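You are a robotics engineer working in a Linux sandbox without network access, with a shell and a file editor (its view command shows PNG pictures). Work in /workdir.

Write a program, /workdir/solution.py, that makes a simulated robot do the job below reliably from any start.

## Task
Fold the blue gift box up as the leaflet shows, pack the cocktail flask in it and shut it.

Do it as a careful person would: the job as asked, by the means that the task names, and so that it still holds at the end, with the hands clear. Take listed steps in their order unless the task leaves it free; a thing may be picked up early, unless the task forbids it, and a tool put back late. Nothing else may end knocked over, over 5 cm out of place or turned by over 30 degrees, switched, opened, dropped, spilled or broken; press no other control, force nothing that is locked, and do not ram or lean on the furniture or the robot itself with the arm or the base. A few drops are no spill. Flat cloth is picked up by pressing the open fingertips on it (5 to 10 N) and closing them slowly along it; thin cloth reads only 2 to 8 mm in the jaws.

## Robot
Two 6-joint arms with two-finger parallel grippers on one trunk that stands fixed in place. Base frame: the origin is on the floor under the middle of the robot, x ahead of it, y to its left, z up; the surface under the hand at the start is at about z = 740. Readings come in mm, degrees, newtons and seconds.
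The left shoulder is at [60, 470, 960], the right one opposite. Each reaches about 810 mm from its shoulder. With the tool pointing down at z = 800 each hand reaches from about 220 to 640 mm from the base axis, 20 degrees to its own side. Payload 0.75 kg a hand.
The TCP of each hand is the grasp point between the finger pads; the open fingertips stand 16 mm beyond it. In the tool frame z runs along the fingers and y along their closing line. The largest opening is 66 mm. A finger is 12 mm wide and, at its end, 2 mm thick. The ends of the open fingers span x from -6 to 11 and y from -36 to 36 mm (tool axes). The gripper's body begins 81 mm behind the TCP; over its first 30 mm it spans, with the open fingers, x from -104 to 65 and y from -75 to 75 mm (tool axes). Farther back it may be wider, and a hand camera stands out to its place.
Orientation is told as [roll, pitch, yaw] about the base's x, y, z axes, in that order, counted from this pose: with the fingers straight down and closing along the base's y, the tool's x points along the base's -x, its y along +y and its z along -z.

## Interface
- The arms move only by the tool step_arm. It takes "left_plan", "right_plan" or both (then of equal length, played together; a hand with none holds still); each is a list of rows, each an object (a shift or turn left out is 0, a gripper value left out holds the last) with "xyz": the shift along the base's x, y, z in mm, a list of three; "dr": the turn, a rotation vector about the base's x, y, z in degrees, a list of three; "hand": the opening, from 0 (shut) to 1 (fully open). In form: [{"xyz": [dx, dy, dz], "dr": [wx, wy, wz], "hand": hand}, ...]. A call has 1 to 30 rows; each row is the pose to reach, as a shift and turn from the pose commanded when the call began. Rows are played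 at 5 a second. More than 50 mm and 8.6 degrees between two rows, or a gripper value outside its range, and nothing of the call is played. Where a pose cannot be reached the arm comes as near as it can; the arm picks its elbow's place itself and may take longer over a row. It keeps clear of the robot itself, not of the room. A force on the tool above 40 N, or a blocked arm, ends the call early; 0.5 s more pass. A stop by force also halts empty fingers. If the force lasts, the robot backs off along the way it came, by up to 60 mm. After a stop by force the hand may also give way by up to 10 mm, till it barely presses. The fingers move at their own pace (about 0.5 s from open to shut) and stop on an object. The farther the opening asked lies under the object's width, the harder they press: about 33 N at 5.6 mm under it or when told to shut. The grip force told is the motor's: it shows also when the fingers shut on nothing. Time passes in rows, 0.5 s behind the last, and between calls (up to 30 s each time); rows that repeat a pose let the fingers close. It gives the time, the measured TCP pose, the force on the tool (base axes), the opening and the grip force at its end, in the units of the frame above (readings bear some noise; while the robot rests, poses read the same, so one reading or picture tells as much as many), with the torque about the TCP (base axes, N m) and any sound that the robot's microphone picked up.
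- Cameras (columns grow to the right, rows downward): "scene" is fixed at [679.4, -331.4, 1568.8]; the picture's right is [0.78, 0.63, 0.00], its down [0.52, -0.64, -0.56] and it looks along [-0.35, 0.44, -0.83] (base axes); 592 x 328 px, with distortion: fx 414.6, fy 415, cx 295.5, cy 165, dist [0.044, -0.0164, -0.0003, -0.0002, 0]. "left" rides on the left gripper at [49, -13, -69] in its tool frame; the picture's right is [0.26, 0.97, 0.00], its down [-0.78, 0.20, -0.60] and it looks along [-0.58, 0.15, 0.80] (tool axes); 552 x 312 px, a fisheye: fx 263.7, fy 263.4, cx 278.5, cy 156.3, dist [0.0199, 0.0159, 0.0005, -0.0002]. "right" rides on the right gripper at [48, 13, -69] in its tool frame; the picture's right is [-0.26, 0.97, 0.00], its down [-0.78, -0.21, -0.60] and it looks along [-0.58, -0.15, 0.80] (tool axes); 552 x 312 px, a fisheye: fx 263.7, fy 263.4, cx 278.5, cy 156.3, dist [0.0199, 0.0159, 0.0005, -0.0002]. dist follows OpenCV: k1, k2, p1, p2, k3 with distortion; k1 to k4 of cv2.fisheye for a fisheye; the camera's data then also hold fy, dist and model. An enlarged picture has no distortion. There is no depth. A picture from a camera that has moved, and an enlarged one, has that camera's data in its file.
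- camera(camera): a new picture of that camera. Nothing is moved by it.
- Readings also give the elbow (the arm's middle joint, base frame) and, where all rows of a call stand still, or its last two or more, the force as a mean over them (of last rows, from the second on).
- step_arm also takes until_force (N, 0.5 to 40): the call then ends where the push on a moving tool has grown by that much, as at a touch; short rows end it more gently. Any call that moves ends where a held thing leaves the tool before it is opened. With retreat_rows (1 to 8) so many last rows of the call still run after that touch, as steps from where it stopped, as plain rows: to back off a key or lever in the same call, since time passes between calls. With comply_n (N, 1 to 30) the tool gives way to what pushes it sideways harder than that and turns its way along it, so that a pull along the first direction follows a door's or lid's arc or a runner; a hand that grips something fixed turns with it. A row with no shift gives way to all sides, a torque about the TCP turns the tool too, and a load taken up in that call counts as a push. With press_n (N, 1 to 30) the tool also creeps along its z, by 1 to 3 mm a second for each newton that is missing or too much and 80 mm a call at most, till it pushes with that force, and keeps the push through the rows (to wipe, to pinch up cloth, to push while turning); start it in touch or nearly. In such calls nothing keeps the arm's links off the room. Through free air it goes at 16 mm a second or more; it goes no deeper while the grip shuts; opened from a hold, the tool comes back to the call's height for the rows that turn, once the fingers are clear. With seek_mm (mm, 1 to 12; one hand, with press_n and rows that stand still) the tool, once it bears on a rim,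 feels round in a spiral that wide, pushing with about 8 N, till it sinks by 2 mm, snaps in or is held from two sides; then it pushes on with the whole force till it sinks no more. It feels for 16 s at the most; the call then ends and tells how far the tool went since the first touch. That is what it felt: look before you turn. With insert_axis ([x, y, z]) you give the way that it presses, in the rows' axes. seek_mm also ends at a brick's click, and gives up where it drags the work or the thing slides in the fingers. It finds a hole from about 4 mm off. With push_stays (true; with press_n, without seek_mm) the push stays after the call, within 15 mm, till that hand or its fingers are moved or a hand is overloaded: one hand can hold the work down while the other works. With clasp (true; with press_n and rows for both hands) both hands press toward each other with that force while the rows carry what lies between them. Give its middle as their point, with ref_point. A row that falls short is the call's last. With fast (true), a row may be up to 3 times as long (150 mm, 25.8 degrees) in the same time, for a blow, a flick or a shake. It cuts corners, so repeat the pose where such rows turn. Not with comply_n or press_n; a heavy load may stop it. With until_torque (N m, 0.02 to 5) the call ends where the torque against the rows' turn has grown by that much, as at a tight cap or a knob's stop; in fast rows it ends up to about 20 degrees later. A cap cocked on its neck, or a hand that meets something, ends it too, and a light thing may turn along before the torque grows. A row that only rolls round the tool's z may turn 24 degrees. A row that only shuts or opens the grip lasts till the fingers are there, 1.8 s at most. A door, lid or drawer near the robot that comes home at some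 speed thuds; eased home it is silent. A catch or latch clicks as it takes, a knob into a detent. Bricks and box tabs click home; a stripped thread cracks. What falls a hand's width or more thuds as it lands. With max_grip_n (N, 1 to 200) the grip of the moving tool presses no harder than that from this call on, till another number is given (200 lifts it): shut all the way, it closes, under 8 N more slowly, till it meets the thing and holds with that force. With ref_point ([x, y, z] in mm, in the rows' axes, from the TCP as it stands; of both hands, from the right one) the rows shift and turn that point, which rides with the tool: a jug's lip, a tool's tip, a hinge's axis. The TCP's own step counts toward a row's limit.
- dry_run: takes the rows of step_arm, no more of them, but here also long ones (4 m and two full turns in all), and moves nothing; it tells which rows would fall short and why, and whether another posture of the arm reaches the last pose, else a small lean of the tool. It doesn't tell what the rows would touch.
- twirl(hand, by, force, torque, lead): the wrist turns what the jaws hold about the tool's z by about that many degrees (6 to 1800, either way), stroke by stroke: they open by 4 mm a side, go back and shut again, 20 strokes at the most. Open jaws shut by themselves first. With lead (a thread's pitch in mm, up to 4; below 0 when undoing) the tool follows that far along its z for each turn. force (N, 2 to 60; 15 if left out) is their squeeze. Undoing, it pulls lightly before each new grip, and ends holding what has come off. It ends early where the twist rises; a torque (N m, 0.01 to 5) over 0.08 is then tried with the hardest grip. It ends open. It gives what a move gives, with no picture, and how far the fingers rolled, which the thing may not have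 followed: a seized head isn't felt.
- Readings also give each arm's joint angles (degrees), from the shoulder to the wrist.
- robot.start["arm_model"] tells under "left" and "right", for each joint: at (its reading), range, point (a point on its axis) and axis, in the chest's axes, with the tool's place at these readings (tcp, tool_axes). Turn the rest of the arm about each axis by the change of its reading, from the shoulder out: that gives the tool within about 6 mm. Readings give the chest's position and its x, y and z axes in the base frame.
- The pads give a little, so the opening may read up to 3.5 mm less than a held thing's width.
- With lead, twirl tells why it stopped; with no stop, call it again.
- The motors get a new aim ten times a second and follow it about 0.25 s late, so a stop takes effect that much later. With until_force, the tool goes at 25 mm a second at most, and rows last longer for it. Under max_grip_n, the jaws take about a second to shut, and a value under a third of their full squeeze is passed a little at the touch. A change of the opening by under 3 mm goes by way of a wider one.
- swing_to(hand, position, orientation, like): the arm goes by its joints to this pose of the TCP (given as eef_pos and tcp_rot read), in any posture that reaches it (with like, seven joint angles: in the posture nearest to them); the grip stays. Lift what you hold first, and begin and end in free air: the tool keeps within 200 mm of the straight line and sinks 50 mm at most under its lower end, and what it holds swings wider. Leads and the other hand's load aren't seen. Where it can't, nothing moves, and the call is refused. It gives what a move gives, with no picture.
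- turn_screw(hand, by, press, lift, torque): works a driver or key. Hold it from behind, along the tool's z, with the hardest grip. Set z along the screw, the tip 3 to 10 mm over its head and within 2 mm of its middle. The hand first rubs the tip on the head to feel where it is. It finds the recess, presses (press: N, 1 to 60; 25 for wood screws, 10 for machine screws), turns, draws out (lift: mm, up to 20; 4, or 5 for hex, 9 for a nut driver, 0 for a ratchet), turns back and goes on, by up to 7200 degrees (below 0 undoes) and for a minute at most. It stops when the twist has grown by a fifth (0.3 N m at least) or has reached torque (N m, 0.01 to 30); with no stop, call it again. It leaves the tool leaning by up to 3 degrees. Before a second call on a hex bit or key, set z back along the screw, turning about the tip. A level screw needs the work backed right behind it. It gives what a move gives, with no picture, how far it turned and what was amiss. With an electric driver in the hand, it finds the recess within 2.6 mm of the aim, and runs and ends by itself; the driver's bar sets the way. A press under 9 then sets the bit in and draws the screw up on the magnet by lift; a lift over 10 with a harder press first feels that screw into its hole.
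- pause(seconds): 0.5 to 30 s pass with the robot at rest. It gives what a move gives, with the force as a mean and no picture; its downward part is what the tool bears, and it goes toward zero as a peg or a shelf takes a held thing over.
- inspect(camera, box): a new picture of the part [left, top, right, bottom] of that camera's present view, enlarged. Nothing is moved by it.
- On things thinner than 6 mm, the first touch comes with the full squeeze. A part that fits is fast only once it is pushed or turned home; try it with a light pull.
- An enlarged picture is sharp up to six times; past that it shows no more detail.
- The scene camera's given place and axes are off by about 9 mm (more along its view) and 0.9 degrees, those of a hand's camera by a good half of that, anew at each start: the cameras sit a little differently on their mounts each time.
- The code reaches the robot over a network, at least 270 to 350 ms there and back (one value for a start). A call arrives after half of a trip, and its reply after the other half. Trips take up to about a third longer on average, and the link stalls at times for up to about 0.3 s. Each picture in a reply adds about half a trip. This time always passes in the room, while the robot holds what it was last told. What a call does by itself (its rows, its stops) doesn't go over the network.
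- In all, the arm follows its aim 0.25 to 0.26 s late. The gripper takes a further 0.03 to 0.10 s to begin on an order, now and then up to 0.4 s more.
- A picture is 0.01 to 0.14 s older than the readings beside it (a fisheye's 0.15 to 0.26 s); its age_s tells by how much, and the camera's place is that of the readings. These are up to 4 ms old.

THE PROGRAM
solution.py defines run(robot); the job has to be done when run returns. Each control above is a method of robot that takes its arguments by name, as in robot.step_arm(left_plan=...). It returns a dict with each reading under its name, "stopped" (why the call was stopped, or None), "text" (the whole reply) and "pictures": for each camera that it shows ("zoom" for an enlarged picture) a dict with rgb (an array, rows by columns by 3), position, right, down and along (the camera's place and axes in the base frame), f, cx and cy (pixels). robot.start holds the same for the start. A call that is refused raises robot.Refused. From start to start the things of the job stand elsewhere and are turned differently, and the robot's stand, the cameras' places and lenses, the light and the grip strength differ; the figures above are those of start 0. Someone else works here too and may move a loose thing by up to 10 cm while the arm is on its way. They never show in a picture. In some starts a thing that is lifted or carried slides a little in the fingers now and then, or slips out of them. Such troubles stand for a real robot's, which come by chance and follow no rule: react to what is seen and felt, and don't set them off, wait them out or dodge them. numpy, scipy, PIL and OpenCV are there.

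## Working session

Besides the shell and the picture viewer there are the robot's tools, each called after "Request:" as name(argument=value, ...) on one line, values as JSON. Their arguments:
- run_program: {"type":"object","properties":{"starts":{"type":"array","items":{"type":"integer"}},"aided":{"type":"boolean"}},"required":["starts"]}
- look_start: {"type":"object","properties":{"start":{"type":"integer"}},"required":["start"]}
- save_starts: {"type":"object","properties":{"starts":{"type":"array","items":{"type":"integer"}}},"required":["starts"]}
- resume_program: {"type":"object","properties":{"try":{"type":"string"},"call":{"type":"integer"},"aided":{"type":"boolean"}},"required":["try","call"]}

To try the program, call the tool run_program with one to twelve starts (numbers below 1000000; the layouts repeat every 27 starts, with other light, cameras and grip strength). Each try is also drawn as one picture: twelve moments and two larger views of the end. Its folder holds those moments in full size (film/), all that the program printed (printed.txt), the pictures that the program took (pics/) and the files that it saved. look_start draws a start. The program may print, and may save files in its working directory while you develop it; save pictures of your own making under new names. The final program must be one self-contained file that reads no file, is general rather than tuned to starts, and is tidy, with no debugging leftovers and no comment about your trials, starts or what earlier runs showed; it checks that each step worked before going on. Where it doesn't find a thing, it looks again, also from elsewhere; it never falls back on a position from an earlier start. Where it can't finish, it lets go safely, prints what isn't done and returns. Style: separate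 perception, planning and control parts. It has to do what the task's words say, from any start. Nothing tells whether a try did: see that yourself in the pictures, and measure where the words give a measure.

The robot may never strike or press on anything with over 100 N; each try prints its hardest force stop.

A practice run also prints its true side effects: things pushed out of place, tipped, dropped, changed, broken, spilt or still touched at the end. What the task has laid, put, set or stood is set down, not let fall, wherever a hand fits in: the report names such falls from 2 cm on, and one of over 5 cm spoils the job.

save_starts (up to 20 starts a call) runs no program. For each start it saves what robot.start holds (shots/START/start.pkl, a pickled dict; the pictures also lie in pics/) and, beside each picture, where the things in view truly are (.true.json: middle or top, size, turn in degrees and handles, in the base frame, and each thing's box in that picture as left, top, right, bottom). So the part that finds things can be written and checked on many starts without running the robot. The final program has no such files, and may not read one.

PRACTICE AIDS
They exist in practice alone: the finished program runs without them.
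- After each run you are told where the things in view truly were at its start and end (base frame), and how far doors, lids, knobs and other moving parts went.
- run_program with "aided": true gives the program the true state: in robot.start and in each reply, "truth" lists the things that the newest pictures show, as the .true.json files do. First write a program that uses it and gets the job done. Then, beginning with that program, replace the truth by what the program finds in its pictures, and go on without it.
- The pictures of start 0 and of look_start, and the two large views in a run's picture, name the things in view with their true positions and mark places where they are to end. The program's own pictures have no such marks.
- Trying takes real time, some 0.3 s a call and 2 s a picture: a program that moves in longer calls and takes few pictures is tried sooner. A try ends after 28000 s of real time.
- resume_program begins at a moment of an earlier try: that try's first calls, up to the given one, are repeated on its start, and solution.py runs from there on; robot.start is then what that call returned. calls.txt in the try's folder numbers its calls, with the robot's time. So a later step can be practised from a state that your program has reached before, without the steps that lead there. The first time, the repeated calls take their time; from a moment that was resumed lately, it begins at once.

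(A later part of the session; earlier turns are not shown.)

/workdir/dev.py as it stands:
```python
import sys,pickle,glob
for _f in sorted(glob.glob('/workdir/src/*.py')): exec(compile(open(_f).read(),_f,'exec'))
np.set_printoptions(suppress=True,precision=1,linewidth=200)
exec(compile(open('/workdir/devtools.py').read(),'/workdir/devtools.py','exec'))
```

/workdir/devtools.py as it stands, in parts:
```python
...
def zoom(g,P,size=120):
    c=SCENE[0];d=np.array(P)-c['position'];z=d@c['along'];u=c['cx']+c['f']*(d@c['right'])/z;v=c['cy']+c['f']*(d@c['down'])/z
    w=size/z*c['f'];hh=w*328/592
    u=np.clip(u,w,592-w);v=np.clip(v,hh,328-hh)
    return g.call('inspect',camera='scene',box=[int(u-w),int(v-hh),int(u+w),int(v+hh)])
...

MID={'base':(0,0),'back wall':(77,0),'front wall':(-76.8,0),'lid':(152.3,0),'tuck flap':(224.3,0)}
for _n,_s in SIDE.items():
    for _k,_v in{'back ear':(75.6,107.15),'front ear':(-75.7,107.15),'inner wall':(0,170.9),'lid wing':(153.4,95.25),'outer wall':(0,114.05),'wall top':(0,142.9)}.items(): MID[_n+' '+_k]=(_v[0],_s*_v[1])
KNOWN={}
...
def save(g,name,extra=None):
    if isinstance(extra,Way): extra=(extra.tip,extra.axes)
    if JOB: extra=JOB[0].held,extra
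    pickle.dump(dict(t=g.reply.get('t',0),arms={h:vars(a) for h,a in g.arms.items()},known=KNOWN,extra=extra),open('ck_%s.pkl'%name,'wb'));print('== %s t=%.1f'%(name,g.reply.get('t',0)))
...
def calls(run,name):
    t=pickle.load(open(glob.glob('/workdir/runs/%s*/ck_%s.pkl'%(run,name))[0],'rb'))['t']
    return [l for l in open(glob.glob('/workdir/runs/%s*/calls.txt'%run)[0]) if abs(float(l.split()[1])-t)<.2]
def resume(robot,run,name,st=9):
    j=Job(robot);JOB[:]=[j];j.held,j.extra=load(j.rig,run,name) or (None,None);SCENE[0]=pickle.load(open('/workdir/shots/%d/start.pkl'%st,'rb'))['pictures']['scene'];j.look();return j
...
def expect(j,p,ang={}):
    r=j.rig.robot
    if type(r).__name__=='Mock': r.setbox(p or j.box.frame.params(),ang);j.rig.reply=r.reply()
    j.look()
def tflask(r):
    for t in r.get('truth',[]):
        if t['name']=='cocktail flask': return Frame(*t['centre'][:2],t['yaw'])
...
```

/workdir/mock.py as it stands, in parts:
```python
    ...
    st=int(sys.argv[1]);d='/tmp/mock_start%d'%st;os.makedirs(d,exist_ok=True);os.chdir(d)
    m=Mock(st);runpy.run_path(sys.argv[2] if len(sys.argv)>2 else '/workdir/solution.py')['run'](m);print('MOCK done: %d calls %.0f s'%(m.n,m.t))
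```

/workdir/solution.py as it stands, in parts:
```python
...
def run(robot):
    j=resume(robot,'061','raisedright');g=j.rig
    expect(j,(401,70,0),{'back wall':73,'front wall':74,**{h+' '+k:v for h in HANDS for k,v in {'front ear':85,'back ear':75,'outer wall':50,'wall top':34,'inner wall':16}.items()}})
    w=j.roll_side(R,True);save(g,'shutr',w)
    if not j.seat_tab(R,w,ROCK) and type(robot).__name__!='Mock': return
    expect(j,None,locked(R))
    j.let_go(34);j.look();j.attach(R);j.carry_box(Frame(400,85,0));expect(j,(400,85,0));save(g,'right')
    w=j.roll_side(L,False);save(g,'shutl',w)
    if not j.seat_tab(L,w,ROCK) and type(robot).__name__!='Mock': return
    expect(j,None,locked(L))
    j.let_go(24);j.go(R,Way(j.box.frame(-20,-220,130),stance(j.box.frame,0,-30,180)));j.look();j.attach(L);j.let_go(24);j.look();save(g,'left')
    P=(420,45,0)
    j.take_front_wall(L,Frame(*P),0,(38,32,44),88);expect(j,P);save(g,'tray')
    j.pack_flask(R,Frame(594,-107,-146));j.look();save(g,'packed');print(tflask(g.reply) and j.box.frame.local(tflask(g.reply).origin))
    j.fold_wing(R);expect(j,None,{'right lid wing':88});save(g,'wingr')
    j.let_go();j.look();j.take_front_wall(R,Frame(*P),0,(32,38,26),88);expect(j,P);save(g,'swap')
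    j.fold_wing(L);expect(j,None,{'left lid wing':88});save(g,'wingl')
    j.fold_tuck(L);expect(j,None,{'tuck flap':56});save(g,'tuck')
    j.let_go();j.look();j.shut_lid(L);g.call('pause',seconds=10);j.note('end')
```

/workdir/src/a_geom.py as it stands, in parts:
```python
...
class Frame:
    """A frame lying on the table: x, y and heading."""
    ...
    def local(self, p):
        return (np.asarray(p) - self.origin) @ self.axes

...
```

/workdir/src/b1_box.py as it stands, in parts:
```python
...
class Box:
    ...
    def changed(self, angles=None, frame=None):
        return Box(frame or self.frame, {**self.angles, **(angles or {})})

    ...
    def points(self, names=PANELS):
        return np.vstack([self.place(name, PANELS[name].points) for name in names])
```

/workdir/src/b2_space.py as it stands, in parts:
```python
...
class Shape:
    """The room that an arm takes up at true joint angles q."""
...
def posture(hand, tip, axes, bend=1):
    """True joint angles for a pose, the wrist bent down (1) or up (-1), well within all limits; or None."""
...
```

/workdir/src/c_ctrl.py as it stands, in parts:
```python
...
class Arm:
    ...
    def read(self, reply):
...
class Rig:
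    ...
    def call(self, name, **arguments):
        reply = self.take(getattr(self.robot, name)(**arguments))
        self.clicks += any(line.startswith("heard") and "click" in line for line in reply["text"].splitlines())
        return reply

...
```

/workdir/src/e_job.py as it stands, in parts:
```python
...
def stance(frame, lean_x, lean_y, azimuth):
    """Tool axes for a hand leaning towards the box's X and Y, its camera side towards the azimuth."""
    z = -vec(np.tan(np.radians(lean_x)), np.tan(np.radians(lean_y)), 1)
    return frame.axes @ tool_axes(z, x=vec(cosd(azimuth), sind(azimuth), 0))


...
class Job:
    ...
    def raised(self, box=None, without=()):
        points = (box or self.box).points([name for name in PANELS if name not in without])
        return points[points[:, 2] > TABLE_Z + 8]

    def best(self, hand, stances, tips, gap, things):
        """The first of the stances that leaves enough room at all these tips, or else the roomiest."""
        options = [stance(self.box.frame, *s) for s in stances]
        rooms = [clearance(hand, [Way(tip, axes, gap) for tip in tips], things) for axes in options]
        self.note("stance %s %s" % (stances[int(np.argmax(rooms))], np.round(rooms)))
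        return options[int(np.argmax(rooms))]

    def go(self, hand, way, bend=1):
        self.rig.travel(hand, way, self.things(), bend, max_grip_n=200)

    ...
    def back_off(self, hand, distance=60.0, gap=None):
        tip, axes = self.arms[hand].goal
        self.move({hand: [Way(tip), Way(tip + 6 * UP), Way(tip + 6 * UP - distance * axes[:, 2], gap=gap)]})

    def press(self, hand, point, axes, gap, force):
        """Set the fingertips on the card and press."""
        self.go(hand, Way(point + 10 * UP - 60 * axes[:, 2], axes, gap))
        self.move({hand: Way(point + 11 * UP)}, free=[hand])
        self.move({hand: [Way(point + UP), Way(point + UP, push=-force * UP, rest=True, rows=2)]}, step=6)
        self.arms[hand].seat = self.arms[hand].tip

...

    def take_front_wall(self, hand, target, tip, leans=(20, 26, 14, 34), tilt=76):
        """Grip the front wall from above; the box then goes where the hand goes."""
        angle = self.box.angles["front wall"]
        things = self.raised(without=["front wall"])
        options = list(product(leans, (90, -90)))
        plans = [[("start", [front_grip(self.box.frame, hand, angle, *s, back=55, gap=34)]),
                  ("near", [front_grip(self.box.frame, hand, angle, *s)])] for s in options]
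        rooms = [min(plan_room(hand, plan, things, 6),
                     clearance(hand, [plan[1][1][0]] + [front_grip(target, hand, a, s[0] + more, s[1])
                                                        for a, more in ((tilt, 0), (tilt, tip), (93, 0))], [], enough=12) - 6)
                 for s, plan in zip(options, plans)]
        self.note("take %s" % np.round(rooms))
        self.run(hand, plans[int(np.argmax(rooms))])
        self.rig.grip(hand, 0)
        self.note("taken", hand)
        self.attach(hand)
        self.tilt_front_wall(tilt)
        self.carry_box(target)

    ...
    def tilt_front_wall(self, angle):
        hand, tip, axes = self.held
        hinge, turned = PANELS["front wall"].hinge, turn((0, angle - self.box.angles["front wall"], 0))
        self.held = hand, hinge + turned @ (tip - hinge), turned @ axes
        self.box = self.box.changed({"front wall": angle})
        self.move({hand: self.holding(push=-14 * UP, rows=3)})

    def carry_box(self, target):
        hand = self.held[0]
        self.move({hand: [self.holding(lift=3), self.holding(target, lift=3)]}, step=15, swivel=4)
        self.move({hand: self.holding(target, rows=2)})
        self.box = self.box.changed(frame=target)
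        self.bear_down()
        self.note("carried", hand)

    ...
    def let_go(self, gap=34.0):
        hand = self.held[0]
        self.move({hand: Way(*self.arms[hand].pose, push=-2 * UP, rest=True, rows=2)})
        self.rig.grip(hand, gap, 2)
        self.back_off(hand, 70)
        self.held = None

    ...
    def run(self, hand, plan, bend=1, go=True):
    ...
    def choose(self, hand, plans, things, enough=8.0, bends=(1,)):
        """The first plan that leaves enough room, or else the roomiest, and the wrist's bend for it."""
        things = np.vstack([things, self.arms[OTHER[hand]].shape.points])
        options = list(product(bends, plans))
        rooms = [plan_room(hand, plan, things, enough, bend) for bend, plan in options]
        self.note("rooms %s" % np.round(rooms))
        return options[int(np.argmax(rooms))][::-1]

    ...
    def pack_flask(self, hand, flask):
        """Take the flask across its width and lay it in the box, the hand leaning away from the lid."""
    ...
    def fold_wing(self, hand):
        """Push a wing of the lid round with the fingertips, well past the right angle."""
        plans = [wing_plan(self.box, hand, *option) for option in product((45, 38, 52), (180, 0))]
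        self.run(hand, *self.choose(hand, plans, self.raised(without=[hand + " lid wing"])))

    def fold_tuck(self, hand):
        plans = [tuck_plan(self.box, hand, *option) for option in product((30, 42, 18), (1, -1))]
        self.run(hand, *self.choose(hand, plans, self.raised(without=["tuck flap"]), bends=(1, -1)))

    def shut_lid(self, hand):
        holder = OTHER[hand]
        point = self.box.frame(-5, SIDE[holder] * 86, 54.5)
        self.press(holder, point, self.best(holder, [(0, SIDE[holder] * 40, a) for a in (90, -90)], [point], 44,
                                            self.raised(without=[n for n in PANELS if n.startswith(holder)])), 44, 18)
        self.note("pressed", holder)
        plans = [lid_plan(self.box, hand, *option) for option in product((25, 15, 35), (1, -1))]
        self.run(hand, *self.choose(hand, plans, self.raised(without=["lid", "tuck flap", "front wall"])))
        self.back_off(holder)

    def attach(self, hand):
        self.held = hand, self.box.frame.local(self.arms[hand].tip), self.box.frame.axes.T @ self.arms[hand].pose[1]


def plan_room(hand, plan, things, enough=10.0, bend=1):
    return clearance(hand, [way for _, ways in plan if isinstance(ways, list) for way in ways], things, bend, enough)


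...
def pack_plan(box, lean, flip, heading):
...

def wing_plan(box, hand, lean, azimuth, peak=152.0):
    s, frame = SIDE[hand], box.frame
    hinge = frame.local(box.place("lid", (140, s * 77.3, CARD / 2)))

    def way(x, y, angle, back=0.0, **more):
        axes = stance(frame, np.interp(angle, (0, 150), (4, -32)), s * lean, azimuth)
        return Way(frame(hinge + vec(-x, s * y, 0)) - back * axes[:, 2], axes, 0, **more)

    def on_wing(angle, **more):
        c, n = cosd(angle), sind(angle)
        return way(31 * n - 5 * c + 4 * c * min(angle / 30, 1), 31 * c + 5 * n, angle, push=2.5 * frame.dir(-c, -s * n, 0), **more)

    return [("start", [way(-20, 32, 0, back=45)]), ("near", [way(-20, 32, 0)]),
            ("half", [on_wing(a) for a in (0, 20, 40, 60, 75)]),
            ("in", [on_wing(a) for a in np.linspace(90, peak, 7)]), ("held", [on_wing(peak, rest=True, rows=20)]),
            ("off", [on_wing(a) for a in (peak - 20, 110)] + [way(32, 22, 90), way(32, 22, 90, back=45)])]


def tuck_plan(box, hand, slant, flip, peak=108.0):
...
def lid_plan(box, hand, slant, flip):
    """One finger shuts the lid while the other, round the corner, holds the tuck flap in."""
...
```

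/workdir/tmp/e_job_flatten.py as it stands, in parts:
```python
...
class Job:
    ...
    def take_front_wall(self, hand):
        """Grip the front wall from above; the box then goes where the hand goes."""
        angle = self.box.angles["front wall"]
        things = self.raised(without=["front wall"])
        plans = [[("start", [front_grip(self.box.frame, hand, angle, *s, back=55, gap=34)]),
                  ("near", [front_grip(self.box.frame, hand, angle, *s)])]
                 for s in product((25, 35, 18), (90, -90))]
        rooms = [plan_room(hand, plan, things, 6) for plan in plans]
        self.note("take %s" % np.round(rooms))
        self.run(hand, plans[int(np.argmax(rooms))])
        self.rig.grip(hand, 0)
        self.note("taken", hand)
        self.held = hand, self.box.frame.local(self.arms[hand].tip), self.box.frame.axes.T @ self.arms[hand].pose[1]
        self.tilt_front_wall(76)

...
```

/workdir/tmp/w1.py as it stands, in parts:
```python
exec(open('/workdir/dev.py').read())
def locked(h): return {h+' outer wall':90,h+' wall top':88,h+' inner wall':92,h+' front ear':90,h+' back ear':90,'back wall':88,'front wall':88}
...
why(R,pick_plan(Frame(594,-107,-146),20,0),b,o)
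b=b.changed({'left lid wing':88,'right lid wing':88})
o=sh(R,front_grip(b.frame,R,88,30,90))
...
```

```bash
cd /workdir && cat > tmp/w2.py <<'E'
exec(open('/workdir/dev.py').read())
def locked(h): return {h+' outer wall':90,h+' wall top':88,h+' inner wall':92,h+' front ear':90,h+' back ear':90,'back wall':88,'front wall':88}
def hold(b,h):
    for az in (90,-90):
        q=posture(h,b.frame(-5,SIDE[h]*86,54.5),stance(b.frame,0,SIDE[h]*40,az))
        if q is not None: return Shape(h,q,44).points
def up(b,wo): 
    p=b.points([n for n in PANELS if n not in wo]);return p[p[:,2]>748]
for P in product((390,410,430),(30,60,90),(5,15,25)):
    b=Box(Frame(*P),{**locked(L),**locked(R)});hl,hr=hold(b,L),hold(b,R)
    if hl is None or hr is None: print(P,'nohold');continue
    bb=b.changed({'left lid wing':88,'right lid wing':88})
    f=max(plan_room(R,pack_plan(b,l,fl,h),hl) for l,h in ((-20,90),(20,-90),(-30,90),(30,-90)) for fl in (0,180))
    wr=max(plan_room(R,wing_plan(b,R,*o),up(b,['right lid wing'])) for o in product((45,38,52),(180,0)))
    wl=max(plan_room(L,wing_plan(b,L,*o),up(b,['left lid wing'])) for o in product((45,38,52),(180,0)))
    t=[round(plan_room(L,tuck_plan(bb,L,g,-1),hr)) for g in (20,26,32,38,44)]
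    l=[round(plan_room(L,lid_plan(bb,L,g,1),hr)) for g in (8,15,22,30)]
    print(P,round(f),round(wr),round(wl),t,l)
E
python tmp/w2.py
```

```text
(390, 30, 5) 10 8 8 [6, 10, 3, -99, -99] [-99, 10, 10, -99]
(390, 30, 15) 10 9 -99 [-4, 1, 7, 0, -99] [10, 10, 10, 8]
(390, 30, 25) 10 -99 -99 [-10, -9, -6, -1, -99] [10, 10, 10, 2]
(390, 60, 5) 10 8 8 [8, 8, 1, -99, -99] [10, 10, 9, -99]
(390, 60, 15) 10 9 -99 [-1, 3, 6, -99, -99] [10, 10, 10, 5]
(390, 60, 25) 10 -99 -99 [-8, -7, -5, -1, -99] [10, 10, 10, 2]
(390, 90, 5) 10 8 9 [10, 6, -99, -99, -99] [10, 10, 6, -99]
(390, 90, 15) 10 8 2 [0, 3, 3, -99, -99] [10, 10, 10, 2]
(390, 90, 25) 9 -99 -99 [-6, -6, -4, 0, -99] [10, 10, 10, 2]
(410, 30, 5) 10 8 8 [10, 10, 2, -99, -99] [-99, 4, 10, 0]
(410, 30, 15) 10 9 -99 [10, 10, 9, -99, -99] [-99, 10, 10, 7]
(410, 30, 25) 10 -99 -99 [5, 6, 9, 8, -99] [10, 10, 10, 10]
(410, 60, 5) 10 8 8 [10, 7, -99, -99, -99] [-99, 10, 9, -99]
(410, 60, 15) 10 8 2 [10, 10, 6, -99, -99] [10, 10, 10, 4]
(410, 60, 25) 10 -99 -99 [7, 8, 10, 5, -99] [10, 10, 10, 10]
(410, 90, 5) 10 8 9 [10, 4, -99, 0, -99] [10, 10, 6, -99]
(410, 90, 15) 10 3 8 [10, 10, 3, -99, -99] [10, 10, 10, 1]
(410, 90, 25) 5 -99 -99 [9, 10, 10, 3, -99] [10, 10, 10, 8]
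(430, 30, 5) 10 8 8 [10, 9, 0, -99, -99] [-99, -99, 10, 1]
(430, 30, 15) 10 7 2 [10, 10, 9, 0, -99] [-99, 10, 10, 7]
(430, 30, 25) 10 -99 -99 [10, 10, 10, 8, -99] [-99, 10, 10, 10]
(430, 60, 5) 10 8 8 [10, 6, -99, -99, -99] [-99, 6, 9, -99]
(430, 60, 15) 10 2 7 [10, 10, 6, -99, -99] [-99, 10, 10, 4]
(430, 60, 25) 8 -99 -99 [10, 10, 10, 5, -99] [10, 10, 10, 10]
(430, 90, 5) 10 8 9 [10, 3, -99, 0, -99] [-99, 10, 6, -99]
(430, 90, 15) 6 -99 8 [10, 10, 3, -99, -99] [10, 10, 10, 1]
(430, 90, 25) 1 -99 -99 [10, 10, 10, 2, -99] [10, 10, 10, 9]
```

```bash
cd /workdir && python - <<'E'
s=open('src/e_job.py').read()
a=s.index('    def fold_tuck(');b=s.index('    def attach(')
s=s[:a]+'''    def fold_tuck(self, hand):
        plans = [tuck_plan(self.box, hand, slant, -1) for slant in (18, 24, 12, 30)]
        self.run(hand, *self.choose(hand, plans, self.raised(without=["tuck flap", "lid"])))

    def hold_side(self, hand):
        """Press two fingertips on the top of a side wall."""
        point, s = self.box.frame(-5, SIDE[hand] * 86, 54.5), SIDE[hand]
        things = self.raised(without=[name for name in PANELS if name.startswith(hand) and "wing" not in name])
        self.press(hand, point, self.best(hand, [(0, s * 40, a) for a in (90, -90)], [point], 44, things), 44, 18)
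        self.note("pressed", hand)

    def shut_lid(self, hand):
        plans = [lid_plan(self.box, hand, slant, 1) for slant in (15, 20, 10, 25)]
        things = self.raised(without=[name for name in PANELS if "lid" in name or "tuck" in name or "front" in name])
        self.run(hand, *self.choose(hand, plans, things))

'''+s[b:]
s=s.replace('''    def take_front_wall(self, hand, target, tip, leans=(20, 26, 14, 34), tilt=76):''','''    def take_front_wall(self, hand, target, tip):''').replace('options = list(product(leans, (90, -90)))','options = list(product((20, 26, 14, 34), (90, -90)))').replace('self.tilt_front_wall(tilt)','self.tilt_front_wall(76)').replace('((tilt, 0), (tilt, tip), (93, 0))','((76, 0), (76, tip), (93, 0))')
open('src/e_job.py','w').write(s)
s=open('solution.py').read()
a=s.index("    j.let_go(24);j.go(R")
s=s[:a]+'''    P=(410,55,5);j.let_go(24);j.go(R,Way(j.box.frame(-20,-240,130),stance(j.box.frame,0,-30,180)));j.look();j.attach(L);j.carry_box(Frame(*P));j.let_go(24);expect(j,P);save(g,'left')
    j.hold_side(L);j.look();j.pack_flask(R,Frame(594,-107,-146));j.look();save(g,'packed');print(tflask(g.reply) and j.box.frame.local(tflask(g.reply).origin))
    j.fold_wing(R);expect(j,None,{'right lid wing':88});save(g,'wingr')
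    j.hold_side(R);j.back_off(L);j.look();save(g,'swap')
    j.fold_wing(L);expect(j,None,{'left lid wing':88});save(g,'wingl')
    j.fold_tuck(L);expect(j,None,{'tuck flap':56});save(g,'tuck')
    j.shut_lid(L);j.back_off(R);g.call('pause',seconds=10);j.note('end')
'''
open('solution.py','w').write(s)
E
python mock.py 9 2>&1 | grep -E "^(rooms|flask|stance|side|take |ear|MOCK|==|Trace|.*Error|.*Trouble|  File)" | cut -c1-150; python -c "
exec(open('dev.py').read());print(calls('061','raisedright'))"
```

```text
side [ -7.  -1. -99. -99.]  bw=73 fw=74 lbe=75 lfe=85 liw=16 low=50 lwt=34 rbe=75 rfe=85 riw=16 row=50 rwt=34 box 401 70 741 h0 t0 
rooms [8. 8. 8. 8. 8. 8.]  
== shutr t=30.6
== right t=54.8
side [ -7.  -1. -99. -99.]  box 400 85 741 h0 t0 
== shutl t=73.4
== left t=104.8
stance (0, 40, 90) [10. 10.]  box 410 55 741 h5 t0 
flask [-99. -99.  -1. -99. -99. -99.  12. -99.]  
== packed t=135.4
rooms [  4. -99.   1. -99.   8. -99.]  
== wingr t=154.8
stance (0, -40, 90) [8. 8.]  rlw=88 
== swap t=163.6
rooms [  6.   6. -99. -99.   8.   8.]  
== wingl t=181.8
rooms [8. 8. 8. 1.]  llw=88 
== tuck t=205.2
rooms [  8.   8. -99.   5.]  tf=56 
MOCK done: 124 calls 247 s
['150 389.1 s step_arm\n']
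```

Request:
resume_program(try="061_start9", call=150, aided=true)

```text
start 9: the program crashed; ended at 600 s after 97 calls; force stops 1, the hardest at 40 N; side effects: w box lid is still touched; w box flap is still touched; picture: runs/062_start9/film.png
truly, at the start (base frame, mm): blue gift box middle [314.0, 98.0, 741.0], turned -86.0 degrees; cocktail flask middle [482.0, -138.0, 752.0], turned -127.0 degrees; blue gift box inside top [318.0, 98.0, 743.0], turned -86.0 degrees; blue gift box right inner wall middle [324.0, -73.0, 741.0], turned to 0.0 degrees (shut 90.0, open 0.0); blue gift box right wall top middle [322.0, -45.0, 741.0], turned to -0.0 degrees (shut 90.0, open 0.0); blue gift box right outer wall middle [321.0, -16.0, 741.0], turned to -0.0 degrees (shut 90.0, open 0.0); blue gift box left outer wall middle [307.0, 212.0, 741.0], turned to -0.0 degrees (shut 90.0, open 0.0); blue gift box right back ear middle [396.0, -5.0, 741.0], turned to 0.0 degrees (shut 90.0, open 0.0); blue gift box back wall middle [391.0, 102.0, 741.0], turned to -0.0 degrees (shut 90.0, open 0.0); blue gift box left back ear middle [382.0, 209.0, 741.0], turned to 0.0 degrees (shut 90.0, open 0.0); blue gift box left wall top middle [305.0, 240.0, 741.0], turned to -0.0 degrees (shut 90.0, open 0.0); blue gift box front wall middle [237.0, 93.0, 741.0], turned to 0.0 degrees (shut 90.0, open 0.0); blue gift box left front ear middle [231.0, 200.0, 741.0], turned to -0.0 degrees (shut 90.0, open 0.0); blue gift box right front ear middle [245.0, -14.0, 741.0], turned to -0.0 degrees (shut 90.0, open 0.0); blue gift box left inner wall middle [303.0, 268.0, 741.0], turned to 0.0 degrees (shut 90.0, open 0.0); blue gift box lid middle [466.0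, 107.0, 741.0], turned to -0.0 degrees (shut 90.0, open 0.0)
truly, at the end (base frame, mm): blue gift box middle [342.0, 65.0, 741.0], turned -95.0 degrees; cocktail flask middle [354.0, 64.0, 754.0], turned -95.0 degrees; blue gift box inside top [346.0, 65.0, 743.0], turned -95.0 degrees; blue gift box right wall top middle [335.0, -20.0, 793.0], turned to 83.3 degrees (shut 90.0, open 0.0); blue gift box lid middle [390.0, 61.0, 842.0], turned to 0.7 degrees (shut 90.0, open 0.0); blue gift box tuck flap middle [369.0, 63.0, 903.0], turned to 57.9 degrees (shut 90.0, open 0.0); blue gift box right outer wall middle [335.0, -23.0, 767.0], turned to 89.5 degrees (shut 90.0, open 0.0); blue gift box right inner wall middle [335.0, -16.0, 769.0], turned to 95.8 degrees (shut 90.0, open 0.0); blue gift box right back ear middle [364.0, -22.0, 765.0], turned to 89.4 degrees (shut 90.0, open 0.0); blue gift box right lid wing middle [387.0, -34.0, 843.0], turned to -13.4 degrees (shut 90.0, open 0.0); blue gift box right front ear middle [303.0, -17.0, 768.0], turned to 89.4 degrees (shut 90.0, open 0.0); blue gift box left lid wing middle [379.0, 142.0, 843.0], turned to 82.5 degrees (shut 90.0, open 0.0); blue gift box back wall middle [393.0, 61.0, 767.0], turned to 91.5 degrees (shut 90.0, open 0.0); blue gift box left wall top middle [349.0, 150.0, 793.0], turned to 80.0 degrees (shut 90.0, open 0.0); blue gift box left inner wall middle [349.0, 146.0, 769.0], turned to 99.0 degrees (shut 90.0, open 0.0); blue gift box left back ear middle [378.0, 148.0, 765.0], turned to 89.4 degrees (shut 90.0, open 0.0)
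truly, parts that move: blue gift box right inner wall turns from 90 (shut) to 0 (open) degrees: 0 at the start, 0 to 110 on the way, 95.8 at the end; blue gift box right wall top turns from 90 (shut) to 0 (open) degrees: -0 at the start, -0 to 96 on the way, 83.3 at the end; blue gift box right outer wall turns from 90 (shut) to 0 (open) degrees: -0 at the start, -0 to 95.9 on the way, 89.5 at the end; blue gift box left outer wall turns from 90 (shut) to 0 (open) degrees: -0 at the start, -0 to 94.3 on the way, 89.5 at the end; blue gift box right back ear turns from 90 (shut) to 0 (open) degrees: 0 at the start, -1.1 to 134.6 on the way, 89.4 at the end; blue gift box back wall turns from 90 (shut) to 0 (open) degrees: -0 at the start, -0 to 91.5 on the way, 91.5 at the end; blue gift box left back ear turns from 90 (shut) to 0 (open) degrees: 0 at the start, -34.5 to 126.6 on the way, 89.4 at the end; blue gift box left wall top turns from 90 (shut) to 0 (open) degrees: -0 at the start, -0 to 93.6 on the way, 80 at the end
  0.9 -1.1] 0.3 F[ 7. -3. -4.] g0.0 llw=82 rbe=89 rfe=89 row=89 box 361 57 742 h-8 t0 
== wingl t=555.5
rooms [  8.   1. -99. -99.]  
near [ 77.2  12.  163.8] e[-0.2  0.1 -0.1] 0.3 F[ 3. -2.  3.] g43.7 l=0 box 362 57 741 h-8 t0 
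gripped [ 77.3  12.1 162.1] e[-0.1  0.1 -1.7] 0.2 F[0. 1. 3.] g2.0 l=-2 
half [ 75.9  12.  158. ] e[-2.  -1.5  1.2] 0.3 F[ 3. -5. -2.] g2.2 l=-7 tf=52 box 364 58 742 h-9 t1 
folded [ 72.5  12.3 148.2] e[-0.1 -1.1  1.7] 0.4 F[-4.  5.  7.] g2.0 tf=103 box 364 57 742 h-9 t0 
back [ 58.4  12.1 158.6] e[-0.9 -1.  -1.4] 1.3 F[ 1. -2. -1.] g2.0 l=3 rbe=90 tf=52 box 365 57 741 h-9 t0 
free [ 59.9  13.5 160.3] e[0.6 0.4 0.4] 0.4 F[ 2. -2. -6.] g25.8 rbe=89 box 364 57 741 h-9 t0 
off [ 17.7  29.  200.4] e[ 0.7 -1.3  1.5] 0.7 F[ 7. -7. -4.] g25.8 
== tuck t=578.6
rooms [  8.   2. -99. -99.]  
near [ 39.9   0.4 135.7] e[-1.3  0.4  0.6] 0.3 F[ 0. -1.  4.] g65.8 
leaning [  6.6   2.3 133.7] e[6.2 2.7 2.6] 0.6 F[14. -8.  1.] g66.1 bw=92 l=11 rbe=90 rfe=90 rlw=-20 row=90 box 359 58 741 h-6 t0 
touch [ 25.7   0.9 136.1] e[19.3  3.6 11.3] 3.2 F[ 1.  3. 12.] g53.2 rlw=-7 tf=61 l=0 box 355 61 741 h-4 t0 
squeeze [ 20.3   1.  126.9] e[17.   3.3 12. ] 2.8 F[13. -8.  7.] g48.2 l=5 tf=76 
squeeze [ 18.4   1.1 117.8] e[16.7  3.3 14. ] 2.6 F[ 8. -2.  7.] g42.3 l=10 rlw=-16 tf=92 
entered [ 4.4  1.6 93.2] e[15.8  2.5 13.7] 2.7 F[ 1.  4. 17.] g40.6 llw=83 l=30 rbe=89 rlw=-39 row=89 tf=105 
loose [-1.3  2.  87.5] e[16.5  2.4  8.4] 2.0 F[4. 1. 5.] g46.8 llw=85 l=34 rlw=-36 tf=59 box 354 61 741 h-3 t0 
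shut [ 29.9  -0.2 110.8] e[0. 0. 0.] 0.0 F[ 7. -5.  2.] g41.7 llw=82 rfe=89 rlw=-13 row=90 tf=58 l=0 box 342 65 741 h-5 t0 stopped in row 10 (left hand): the force on the tool passed its limit at 40 N (the readings are from after the stop); the commanded pose is now the measured one
Traceback (most recent call last):
  File "solution.py", line 20, in run
    j.shut_lid(L);j.back_off(R);g.call('pause',seconds=10);j.note('end')
    ~~~~~~~~~~^^^
  File "/workdir/src/e_job.py", line 328, in shut_lid
    self.run(hand, *self.choose(hand, plans, things))
    ~~~~~~~~^^^^^^^^^^^^^^^^^^^^^^^^^^^^^^^^^^^^^^^^^
  File "/workdir/src/e_job.py", line 236, in run
    raise Trouble("the %s hand met something" % hand)
<run_path>.Trouble: the left hand met something
```

```bash
cd /workdir && cut -c1-170 runs/062_start9/printed.txt | head -70
```

```text
side [ -6.  -1. -99. -99.]  bw=73 fw=74 lbe=73 lfe=87 liw=16 low=45 lwt=34 rbe=78 rfe=85 riw=19 row=53 rwt=32 box 401 70 742 h0 t0 
near [ -11.  -169.9   41.1] e[-1.   0.3 -0.9] 0.4 F[-5. -4.  5.] g26.0 
rooms [8. 8. 8. 8. 8. 8.]  fw=83 liw=14 low=44 lwt=33 row=52 box 401 71 741 h0 t0 
near [ 84.9  79.2 114.9] e[-2.3 -0.4  0.5] 0.3 F[ 1. -0.  4.] g40.0 
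gripped [ 87.1  78.4 113.5] e[-2.4 -0.7 -0.9] 0.2 F[ 1. -0.  4.] g2.2 box 399 71 742 h0 t0 
drawn [ 63.4  79.  118. ] e[-0.2  1.  -1.9] 0.5 F[-4.  1. 13.] g2.2 lbe=82 low=43 l=4 rbe=84 row=50 box 395 71 742 h1 t0 
up again [  4.4 -85.8  58.4] e[1.7 0.9 2.3] 0.9 F[-5. -6.  6.] g25.8 rbe=90 rfe=90 riw=20 row=90 rwt=42 box 395 72 742 h1 t0 
bend [  5.1 -82.6  51.2] e[ 2.1  1.6 -2.4] 0.9 F[-3. -7.  6.] g26.3 riw=30 rwt=69 box 395 72 741 h0 t0 
bend [  1.7 -81.5  46. ] e[-1.1  2.2 -4. ] 0.6 F[-3. -5.  5.] g26.6 riw=36 rwt=87 
bend [ -7.4 -78.2  41.7] e[-1.8  3.3 -2.4] 1.5 F[-4. -6.  5.] g26.3 bw=87 fw=84 riw=42 rwt=91 
down [ -5.9 -76.9  37.9] e[-0.4  2.5 -0.8] 1.5 F[-6. -9.  6.] g26.3 rfe=89 riw=45 rwt=93 
down [ -3.3 -77.2  27.9] e[2.9 1.8 0.9] 1.9 F[-2. -4.  4.] g26.6 bw=86 fw=85 l=5 rbe=89 riw=57 row=88 rwt=94 box 396 71 742 h1 t0 
low [ -1.  -76.8  22.3] e[5.7 3.1 6.3] 2.7 F[0. 1. 6.] g26.3 riw=58 row=89 rwt=96 
shut [ -0.8 -79.   21.9] e[6.9 1.4 5.9] 2.7 F[-3. -5.  9.] g19.9 rbe=90 rfe=90 riw=74 row=90 rwt=88 box 396 72 741 h1 t0 
== shutr t=421.8
rock 6 0 [ -0.7 -84.8  21.7] e[2.6 2.6 5.7] 2.1 F[2. 4. 4.] g8.7 bw=87 fw=84 llw=-2 riw=110 rwt=70 box 398 73 741 h1 t0 
rock 14 10 [ -0.2 -85.7  18.8] e[3.2 1.8 2.8] 2.7 F[ -7. -12.  20.] g9.8 riw=100 rwt=81  heard: click
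carried [  0.  -84.   18.2] e[ 6.4 -0.7 -0.3] 1.8 F[ 8. 12. 16.] g8.4 rbe=89 rfe=89 riw=99 rwt=82 l=0 box 408 85 744 h-1 t2 
== right t=436.3
side [ -7.  -2. -99. -99.]  
near [-11.  171.2  39.7] e[-1.7  0.9 -2.3] 0.4 F[-4.  3.  3.] g26.3 riw=98 box 408 84 744 h-1 t2 
up again [-8.4 86.  57.5] e[1.3 0.4 1.4] 0.4 F[-6.  6.  5.] g26.0 lbe=90 lfe=90 liw=17 low=90 lwt=49 box 408 84 743 h-2 t1 
bend [-8.8 83.5 52.5] e[ 0.2  1.1 -1.1] 0.6 F[ 2.  3. -1.] g26.3 liw=21 lwt=65 box 407 84 741 h-1 t0 
bend [-14.1  79.5  43.8] e[-5.5 -2.7 -6.2] 0.8 F[-4.  2.  5.] g26.6 lbe=89 lfe=89 liw=27 low=87 lwt=92 rwt=83 
bend [-13.7  78.1  38.9] e[-5.1 -1.9 -5.1] 0.5 F[-3.  1.  4.] g29.1 liw=38 low=88 lwt=93 
down [-12.   76.6  34.6] e[-3.4 -1.3 -4.1] 0.5 F[-3.  2.  4.] g26.9 liw=47 riw=97 
down [-10.6  77.3  25.9] e[-1.6 -0.5 -1.1] 0.3 F[-3.  4.  4.] g28.8 liw=58 box 407 84 741 h-2 t0 
low [-9.8 76.8 16.9] e[-0.7 -2.2  0.9] 0.4 F[-1. -1.  4.] g26.0 lfe=90 liw=64 low=89 lwt=94 box 407 83 741 h-2 t0 
shut [-9.5 84.4 16. ] e[2.2 4.4 0. ] 0.4 F[-4.  4.  9.] g8.4 bw=86 lbe=90 liw=112 low=90 lwt=68 rwt=84 box 409 82 741 h-2 t0 
== shutl t=456.3
rock 6 0 [-9.5 84.4 16. ] e[-0.2 -1.7 -0. ] 0.6 F[ 7. -9. -2.] g8.4 
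rock 14 10 [-9.2 85.1 15.5] e[-1.6 -1.1 -0.5] 2.7 F[-7.  9. 22.] g10.1 liw=101 lwt=79 box 408 82 741 h-2 t0  heard: click
carried [-9.3 84.2 14.3] e[-0.4 -0.9 -0.4] 0.7 F[ 2. -1. 19.] g8.4 lbe=89 lfe=89 liw=100 lwt=80 riw=96 row=89 box 410 53 743 h5 t1 
== left t=476.8
stance (0, 40, 90) [10. 10.]  liw=99 box 410 54 741 h5 t0 
pressed [-5.9 86.7 52.4] e[-1.3  1.8 -3.1] 0.8 F[ 2. -1. 17.] g44.2 box 410 54 743 h5 t1 
flask [-99. -99.  -0. -99. -99. -99.  12. -99.]  
near [ 173.4 -173.8   27.3] e[-3.2  1.1 -2.7] 0.8 F[-2. -0.  3.] g66.1 box 410 54 744 h5 t2 
down [ 175.9 -175.6    7.5] e[-0.5 -0.5 -0.5] 0.1 F[-9. -7.  4.] g66.1 box 410 54 745 h5 t2 
gripped [ 176.3 -175.1    7.8] e[-0.1  0.  -0.2] 0.2 F[-9. -5.  4.] g51.5 
up [ 175.4 -175.2   82. ] e[-0.7  0.3 -8. ] 0.6 F[ 2. -1. -7.] g51.5 
near [-10.5   8.7  70.5] e[-0.2 -0.6 -1.5] 0.5 F[-8. -9.  2.] g51.5 box 410 54 746 h5 t3 
in [ 0.3 11.2 32.5] e[-0.5  0.2 -1.5] 0.3 F[ -9. -10.   2.] g51.5 l=-2 box 411 54 742 h6 t0 
down [ 3.5 10.6 16.9] e[ 1.1 -0.4 -0.1] 0.4 F[-9. -9.  4.] g51.5 bw=83 
free [ 7.  10.9 17.3] e[ 2.3 -0.9  0.3] 0.3 F[-9. -9.  3.] g59.4 fw=82 low=89 l=-6 rfe=90 box 408 53 743 h6 t2 
out [-31.1  16.2 110.1] e[3.1 1.7 0.1] 0.5 F[ 8. 10. -4.] g59.4 box 410 51 741 h7 t0 
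== packed t=508.0
[ 6.4 -1.1  0. ]
rooms [  7. -99.   3. -99.   8. -99.]  
near [  82.  -108.7   86. ] e[-1.8  0.7 -3.1] 1.0 F[-12.  -5.   4.] g0.0 
half [ 83.6 -83.4  90.1] e[-5.   6.7  1. ] 0.8 F[10.  5. -5.] g0.0 low=90 l=3 rlw=3 box 369 59 741 h-2 t0 
in [110.  -43.4  90.8] e[3.5 0.4 1.7] 0.6 F[-6. -7.  4.] g0.0 box 362 59 741 h-5 t0 
held [110.8 -42.8  91.8] e[4.4 1.1 2.6] 0.9 F[ 1.  2. -2.] g0.0 
off [ 105.5 -125.4  116.1] e[ 1.5  0.4 -0.2] 0.1 F[ 8.  7. -6.] g0.0 box 360 58 741 h-7 t0 
== wingr t=527.2
stance (0, -40, 90) [10. 10.]  
pressed [ -4.2 -84.9  56.4] e[1.  0.8 0.9] 0.4 F[ 2.  3. 15.] g44.2 fw=83 rfe=89 rwt=83 box 360 58 742 h-7 t0 
== swap t=537.2
rooms [  8.   8.   4. -99.   8.   8.]  box 360 58 743 h-7 t1 
near [ 81.2 109.2  89.4] e[-0.6 -0.1  0. ] 0.1 F[-8.  2.  2.] g0.0 box 360 58 742 h-7 t0 
half [40.7 93.1 90. ] e[3.6 2.7 0.6] 0.6 F[10. -0. -4.] g0.0 llw=55 l=6 rfe=90 box 359 58 744 h-6 t2 
in [53.9 62.4 89.2] e[ 7.2  9.2 -0.2] 1.7 F[-6.  7.  4.] g0.0 llw=146 l=-3 rbe=90 row=90 box 360 58 743 h-7 t1 
held [50.1 58.3 90.3] e[5.4 4.5 0.9] 1.1 F[-2.  3. -1.] g0.0 llw=142 box 361 57 743 h-7 t1 
off [ 17.8 132.  119.4] e[ 0.3  0.9 -1.1] 0.3 F[ 7. -3. -4.] g0.0 llw=82 rbe=89 rfe=89 row=89 box 361 57 742 h-8 t0 
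== wingl t=555.5
rooms [  8.   1. -99. -99.]  
near [ 77.2  12.  163.8] e[-0.2  0.1 -0.1] 0.3 F[ 3. -2.  3.] g43.7 l=0 box 362 57 741 h-8 t0 
gripped [ 77.3  12.1 162.1] e[-0.1  0.1 -1.7] 0.2 F[0. 1. 3.] g2.0 l=-2 
half [ 75.9  12.  158. ] e[-2.  -1.5  1.2] 0.3 F[ 3. -5. -2.] g2.2 l=-7 tf=52 box 364 58 742 h-9 t1 
folded [ 72.5  12.3 148.2] e[-0.1 -1.1  1.7] 0.4 F[-4.  5.  7.] g2.0 tf=103 box 364 57 742 h-9 t0 
```

```bash
cd /workdir
python - <<'E'
s=open('src/e_job.py').read()
a=s.index('    def hold_side(');b=s.index('    def shut_lid(')
s=s[:a]+'''    def hold_side(self, hand, narrow=False):
        """Press the fingertips on the top of a side wall; with `narrow` they stay outside the lid's wing."""
        s = SIDE[hand]
        y, z, gap, azimuths = (84.5, 55.5, 0, (180, 0)) if narrow else (80.5, 58, 44, (90, -90))
        point = self.box.frame(-12, s * y, z)
        things = self.raised(without=[name for name in PANELS if name.startswith(hand) and "wing" not in name])
        self.press(hand, point, self.best(hand, [(-8 * narrow, s * 42, a) for a in azimuths], [point], gap, things), gap, 18)
        self.note("pressed", hand)

'''+s[b:]
s=s.replace('azimuth, peak=152.0','azimuth, peak=164.0')
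open('src/e_job.py','w').write(s)
E
cat > solution.py <<'E'
exec(open('/workdir/dev.py').read())
def locked(h): return {h+' outer wall':90,h+' wall top':85,h+' inner wall':95,h+' front ear':90,h+' back ear':90,'back wall':87,'front wall':87}
def run(robot):
    j=resume(robot,'062','left');g=j.rig
    expect(j,(410,55,5),{**locked(L),**locked(R)})
    j.hold_side(L);j.look();j.pack_flask(R,Frame(594,-107,-146));j.look();save(g,'packed');print(tflask(g.reply) and j.box.frame.local(tflask(g.reply).origin))
    j.fold_wing(R);expect(j,None,{'right lid wing':88});save(g,'wingr')
    j.hold_side(R);j.back_off(L);j.look();save(g,'swap')
    j.fold_wing(L);expect(j,None,{'left lid wing':88});save(g,'wingl')
    j.fold_tuck(L);expect(j,None,{'tuck flap':56});save(g,'tuck')
    j.back_off(R,20);j.hold_side(R,True);j.look();save(g,'narrow')
    j.shut_lid(L);j.back_off(R);g.call('pause',seconds=10);j.note('end');zoom(g,j.box.frame(0,0,40),150)
E
python mock.py 9 2>&1 | grep -E "^(rooms|flask|stance|side|take |ear|MOCK|==|Trace|.*Error|.*Trouble|  File)" | cut -c1-150; python -c "
exec(open('dev.py').read());print(calls('062','left'))"
```

```text
stance (0, 42, 90) [10. 10.]  bw=87 fw=87 lbe=90 lfe=90 liw=95 low=90 lwt=85 rbe=90 rfe=90 riw=95 row=90 rwt=85 box 410 55 741 h5 t0 
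flask [-99. -99.  -2. -99. -99. -99.  12. -99.]  
== packed t=30.8
rooms [  4. -99.   1. -99.   3. -99.]  
== wingr t=50.2
stance (0, -42, 90) [4. 4.]  rlw=88 
== swap t=59.0
rooms [  4.   4. -99. -99.   3.   3.]  
== wingl t=77.0
rooms [8. 8. 8. 1.]  llw=88 
== tuck t=100.4
stance (-8, -42, 180) [10.  5.]  tf=56 
== narrow t=108.6
rooms [  8.   8. -99.   5.]  
MOCK done: 61 calls 150 s
['200 476.8 s step_arm\n']
```

Request:
resume_program(try="062_start9", call=200, aided=true)

```text
start 9: the program crashed; ended at 592 s after 41 calls; force stops 0; side effects: none; picture: runs/063_start9/film.png
truly, at the start (base frame, mm): blue gift box middle [314.0, 98.0, 741.0], turned -86.0 degrees; cocktail flask middle [482.0, -138.0, 752.0], turned -127.0 degrees; blue gift box inside top [318.0, 98.0, 743.0], turned -86.0 degrees; blue gift box right inner wall middle [324.0, -73.0, 741.0], turned to 0.0 degrees (shut 90.0, open 0.0); blue gift box right wall top middle [322.0, -45.0, 741.0], turned to -0.0 degrees (shut 90.0, open 0.0); blue gift box right outer wall middle [321.0, -16.0, 741.0], turned to -0.0 degrees (shut 90.0, open 0.0); blue gift box left outer wall middle [307.0, 212.0, 741.0], turned to -0.0 degrees (shut 90.0, open 0.0); blue gift box right back ear middle [396.0, -5.0, 741.0], turned to 0.0 degrees (shut 90.0, open 0.0); blue gift box back wall middle [391.0, 102.0, 741.0], turned to -0.0 degrees (shut 90.0, open 0.0); blue gift box left back ear middle [382.0, 209.0, 741.0], turned to 0.0 degrees (shut 90.0, open 0.0); blue gift box left wall top middle [305.0, 240.0, 741.0], turned to -0.0 degrees (shut 90.0, open 0.0); blue gift box front wall middle [237.0, 93.0, 741.0], turned to 0.0 degrees (shut 90.0, open 0.0); blue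 gift box left front ear middle [231.0, 200.0, 741.0], turned to -0.0 degrees (shut 90.0, open 0.0); blue gift box right front ear middle [245.0, -14.0, 741.0], turned to -0.0 degrees (shut 90.0, open 0.0); blue gift box left inner wall middle [303.0, 268.0, 741.0], turned to 0.0 degrees (shut 90.0, open 0.0); blue gift box lid middle [466.0, 107.0, 741.0], turned to -0.0 degrees (shut 90.0, open 0.0)
truly, at the end (base frame, mm): blue gift box middle [364.0, 46.0, 741.0], turned -103.0 degrees; cocktail flask middle [371.0, 47.0, 754.0], turned -101.0 degrees; blue gift box inside top [368.0, 45.0, 743.0], turned -103.0 degrees; blue gift box right wall top middle [346.0, -37.0, 793.0], turned to 90.0 degrees (shut 90.0, open 0.0); blue gift box right outer wall middle [345.0, -40.0, 767.0], turned to 89.4 degrees (shut 90.0, open 0.0); blue gift box right lid wing middle [403.0, -60.0, 843.0], turned to 1.4 degrees (shut 90.0, open 0.0); blue gift box right front ear middle [315.0, -30.0, 768.0], turned to 89.3 degrees (shut 90.0, open 0.0); blue gift box right back ear middle [377.0, -44.0, 768.0], turned to 89.3 degrees (shut 90.0, open 0.0); blue gift box tuck flap middle [412.0, 35.0, 906.0], turned to 52.1 degrees (shut 90.0, open 0.0); blue gift box lid middle [424.0, 33.0, 842.0], turned to 1.3 degrees (shut 90.0, open 0.0); blue gift box left lid wing middle [427.0, 120.0, 844.0], turned to 62.1 degrees (shut 90.0, open 0.0); blue gift box front wall middle [311.0, 58.0, 767.0], turned to 83.9 degrees (shut 90.0, open 0.0); blue gift box back wall middle [417.0, 34.0, 767.0], turned to 83.9 degrees (shut 90.0, open 0.0); blue gift box left wall top middle [383.0, 129.0, 793.0], turned to 80.0 degrees (shut 90.0, open 0.0); blue gift box left inner wall middle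 [382.0, 126.0, 769.0], turned to 99.1 degrees (shut 90.0, open 0.0); blue gift box left outer wall middle [383.0, 133.0, 767.0], turned to 89.5 degrees (shut 90.0, open 0.0)
truly, parts that move: blue gift box right inner wall turns from 90 (shut) to 0 (open) degrees: 0 at the start, 0 to 110 on the way, 89.2 at the end; blue gift box right wall top turns from 90 (shut) to 0 (open) degrees: -0 at the start, -0 to 96 on the way, 90 at the end; blue gift box right outer wall turns from 90 (shut) to 0 (open) degrees: -0 at the start, -0 to 90.5 on the way, 89.4 at the end; blue gift box left outer wall turns from 90 (shut) to 0 (open) degrees: -0 at the start, -0 to 90.5 on the way, 89.5 at the end; blue gift box right back ear turns from 90 (shut) to 0 (open) degrees: 0 at the start, 0 to 90.2 on the way, 89.3 at the end; blue gift box back wall turns from 90 (shut) to 0 (open) degrees: -0 at the start, -0 to 89.1 on the way, 83.9 at the end; blue gift box left back ear turns from 90 (shut) to 0 (open) degrees: 0 at the start, 0 to 90 on the way, 89.4 at the end; blue gift box left wall top turns from 90 (shut) to 0 (open) degrees: -0 at the start, -0 to 93.6 on the way, 80 at the end
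alf [35.5 91.1 90.6] e[0.5 1.2 1.1] 0.3 F[ 8. -2.  0.] g0.0 llw=60 l=3 rbe=90 rfe=90 riw=93 row=90 rwt=86 box 354 53 742 h-5 t1 
in [45.8 69.4 89.3] e[ 7.  11.6 -0.1] 1.7 F[-6.  6.  2.] g0.0 llw=112 l=-2 rfe=91 riw=91 rwt=88 box 362 47 742 h-11 t0 
held [44.2 70.  90.1] e[ 7.3 11.1  0.7] 1.6 F[ 3.  0. -2.] g0.0 llw=110 riw=90 rwt=89 box 363 46 742 h-12 t1 
off [ -3.6 136.2 120.1] e[ 0.6  0.1 -0.4] 0.3 F[ 6. -2. -5.] g0.0 bw=84 fw=84 llw=62 rfe=90 rwt=90 box 363 46 741 h-12 t0 
== wingl t=560.9
rooms [  6. -99.   3. -99.]  
near [ 67.1  11.3 164.4] e[-0.6 -0.7 -0.8] 0.2 F[-1.  1.  2.] g43.7 riw=89 
gripped [ 67.9  10.8 163.4] e[-0.  -1.  -1.8] 0.2 F[ 3. -0.  6.] g2.0 l=2 
half [ 74.2  11.8 157.5] e[-3.2 -1.   0.2] 0.5 F[ 5. -5. -3.] g2.2 l=-7 tf=52 box 364 46 742 h-12 t0 
folded [ 70.3  10.8 148.1] e[-2.2 -1.9  1.2] 0.3 F[-5.  4.  4.] g2.0 l=-8 tf=103 box 364 46 741 h-13 t0 
back [ 56.2  10.7 158.8] e[-3.1 -1.9 -1.3] 1.1 F[ 2. -4. -0.] g2.0 l=2 tf=53 
free [ 57.7  12.1 160.6] e[-1.4 -0.3  0.5] 0.5 F[ 1. -1. -3.] g25.8 tf=52 box 364 46 741 h-12 t0 
off [ 15.6  32.  199.4] e[-1.   1.3  1.1] 0.5 F[ 6. -6. -5.] g25.8 
== tuck t=590.1
stance (-8, -42, 180) [-99. -99.]  rbe=89 rfe=89 row=89 box 364 46 741 h-13 t0 
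Traceback (most recent call last):
  File "solution.py", line 11, in run
    j.back_off(R,20);j.hold_side(R,True);j.look();save(g,'narrow')
                     ~~~~~~~~~~~^^^^^^^^
  File "/workdir/src/e_job.py", line 324, in hold_side
    self.press(hand, point, self.best(hand, [(-8 * narrow, s * 42, a) for a in azimuths], [point], gap, things), gap, 18)
    ~~~~~~~~~~^^^^^^^^^^^^^^^^^^^^^^^^^^^^^^^^^^^^^^^^^^^^^^^^^^^^^^^^^^^^^^^^^^^^^^^^^^^^^^^^^^^^^^^^^^^^^^^^^^^^^^^^^^^
  File "/workdir/src/e_job.py", line 57, in press
    self.go(hand, Way(point + 10 * UP - 60 * axes[:, 2], axes, gap))
    ~~~~~~~^^^^^^^^^^^^^^^^^^^^^^^^^^^^^^^^^^^^^^^^^^^^^^^^^^^^^^^^^
  File "/workdir/src/e_job.py", line 46, in go
    self.rig.travel(hand, way, self.things(), bend, max_grip_n=200)
    ~~~~~~~~~~~~~~~^^^^^^^^^^^^^^^^^^^^^^^^^^^^^^^^^^^^^^^^^^^^^^^^
  File "/workdir/src/c_ctrl.py", line 220, in travel
    raise Trouble("no free way for the %s arm to %s" % (hand, np.round(way.tip)))
<run_path>.Trouble: no free way for the right arm to [320. -72. 850.]
```

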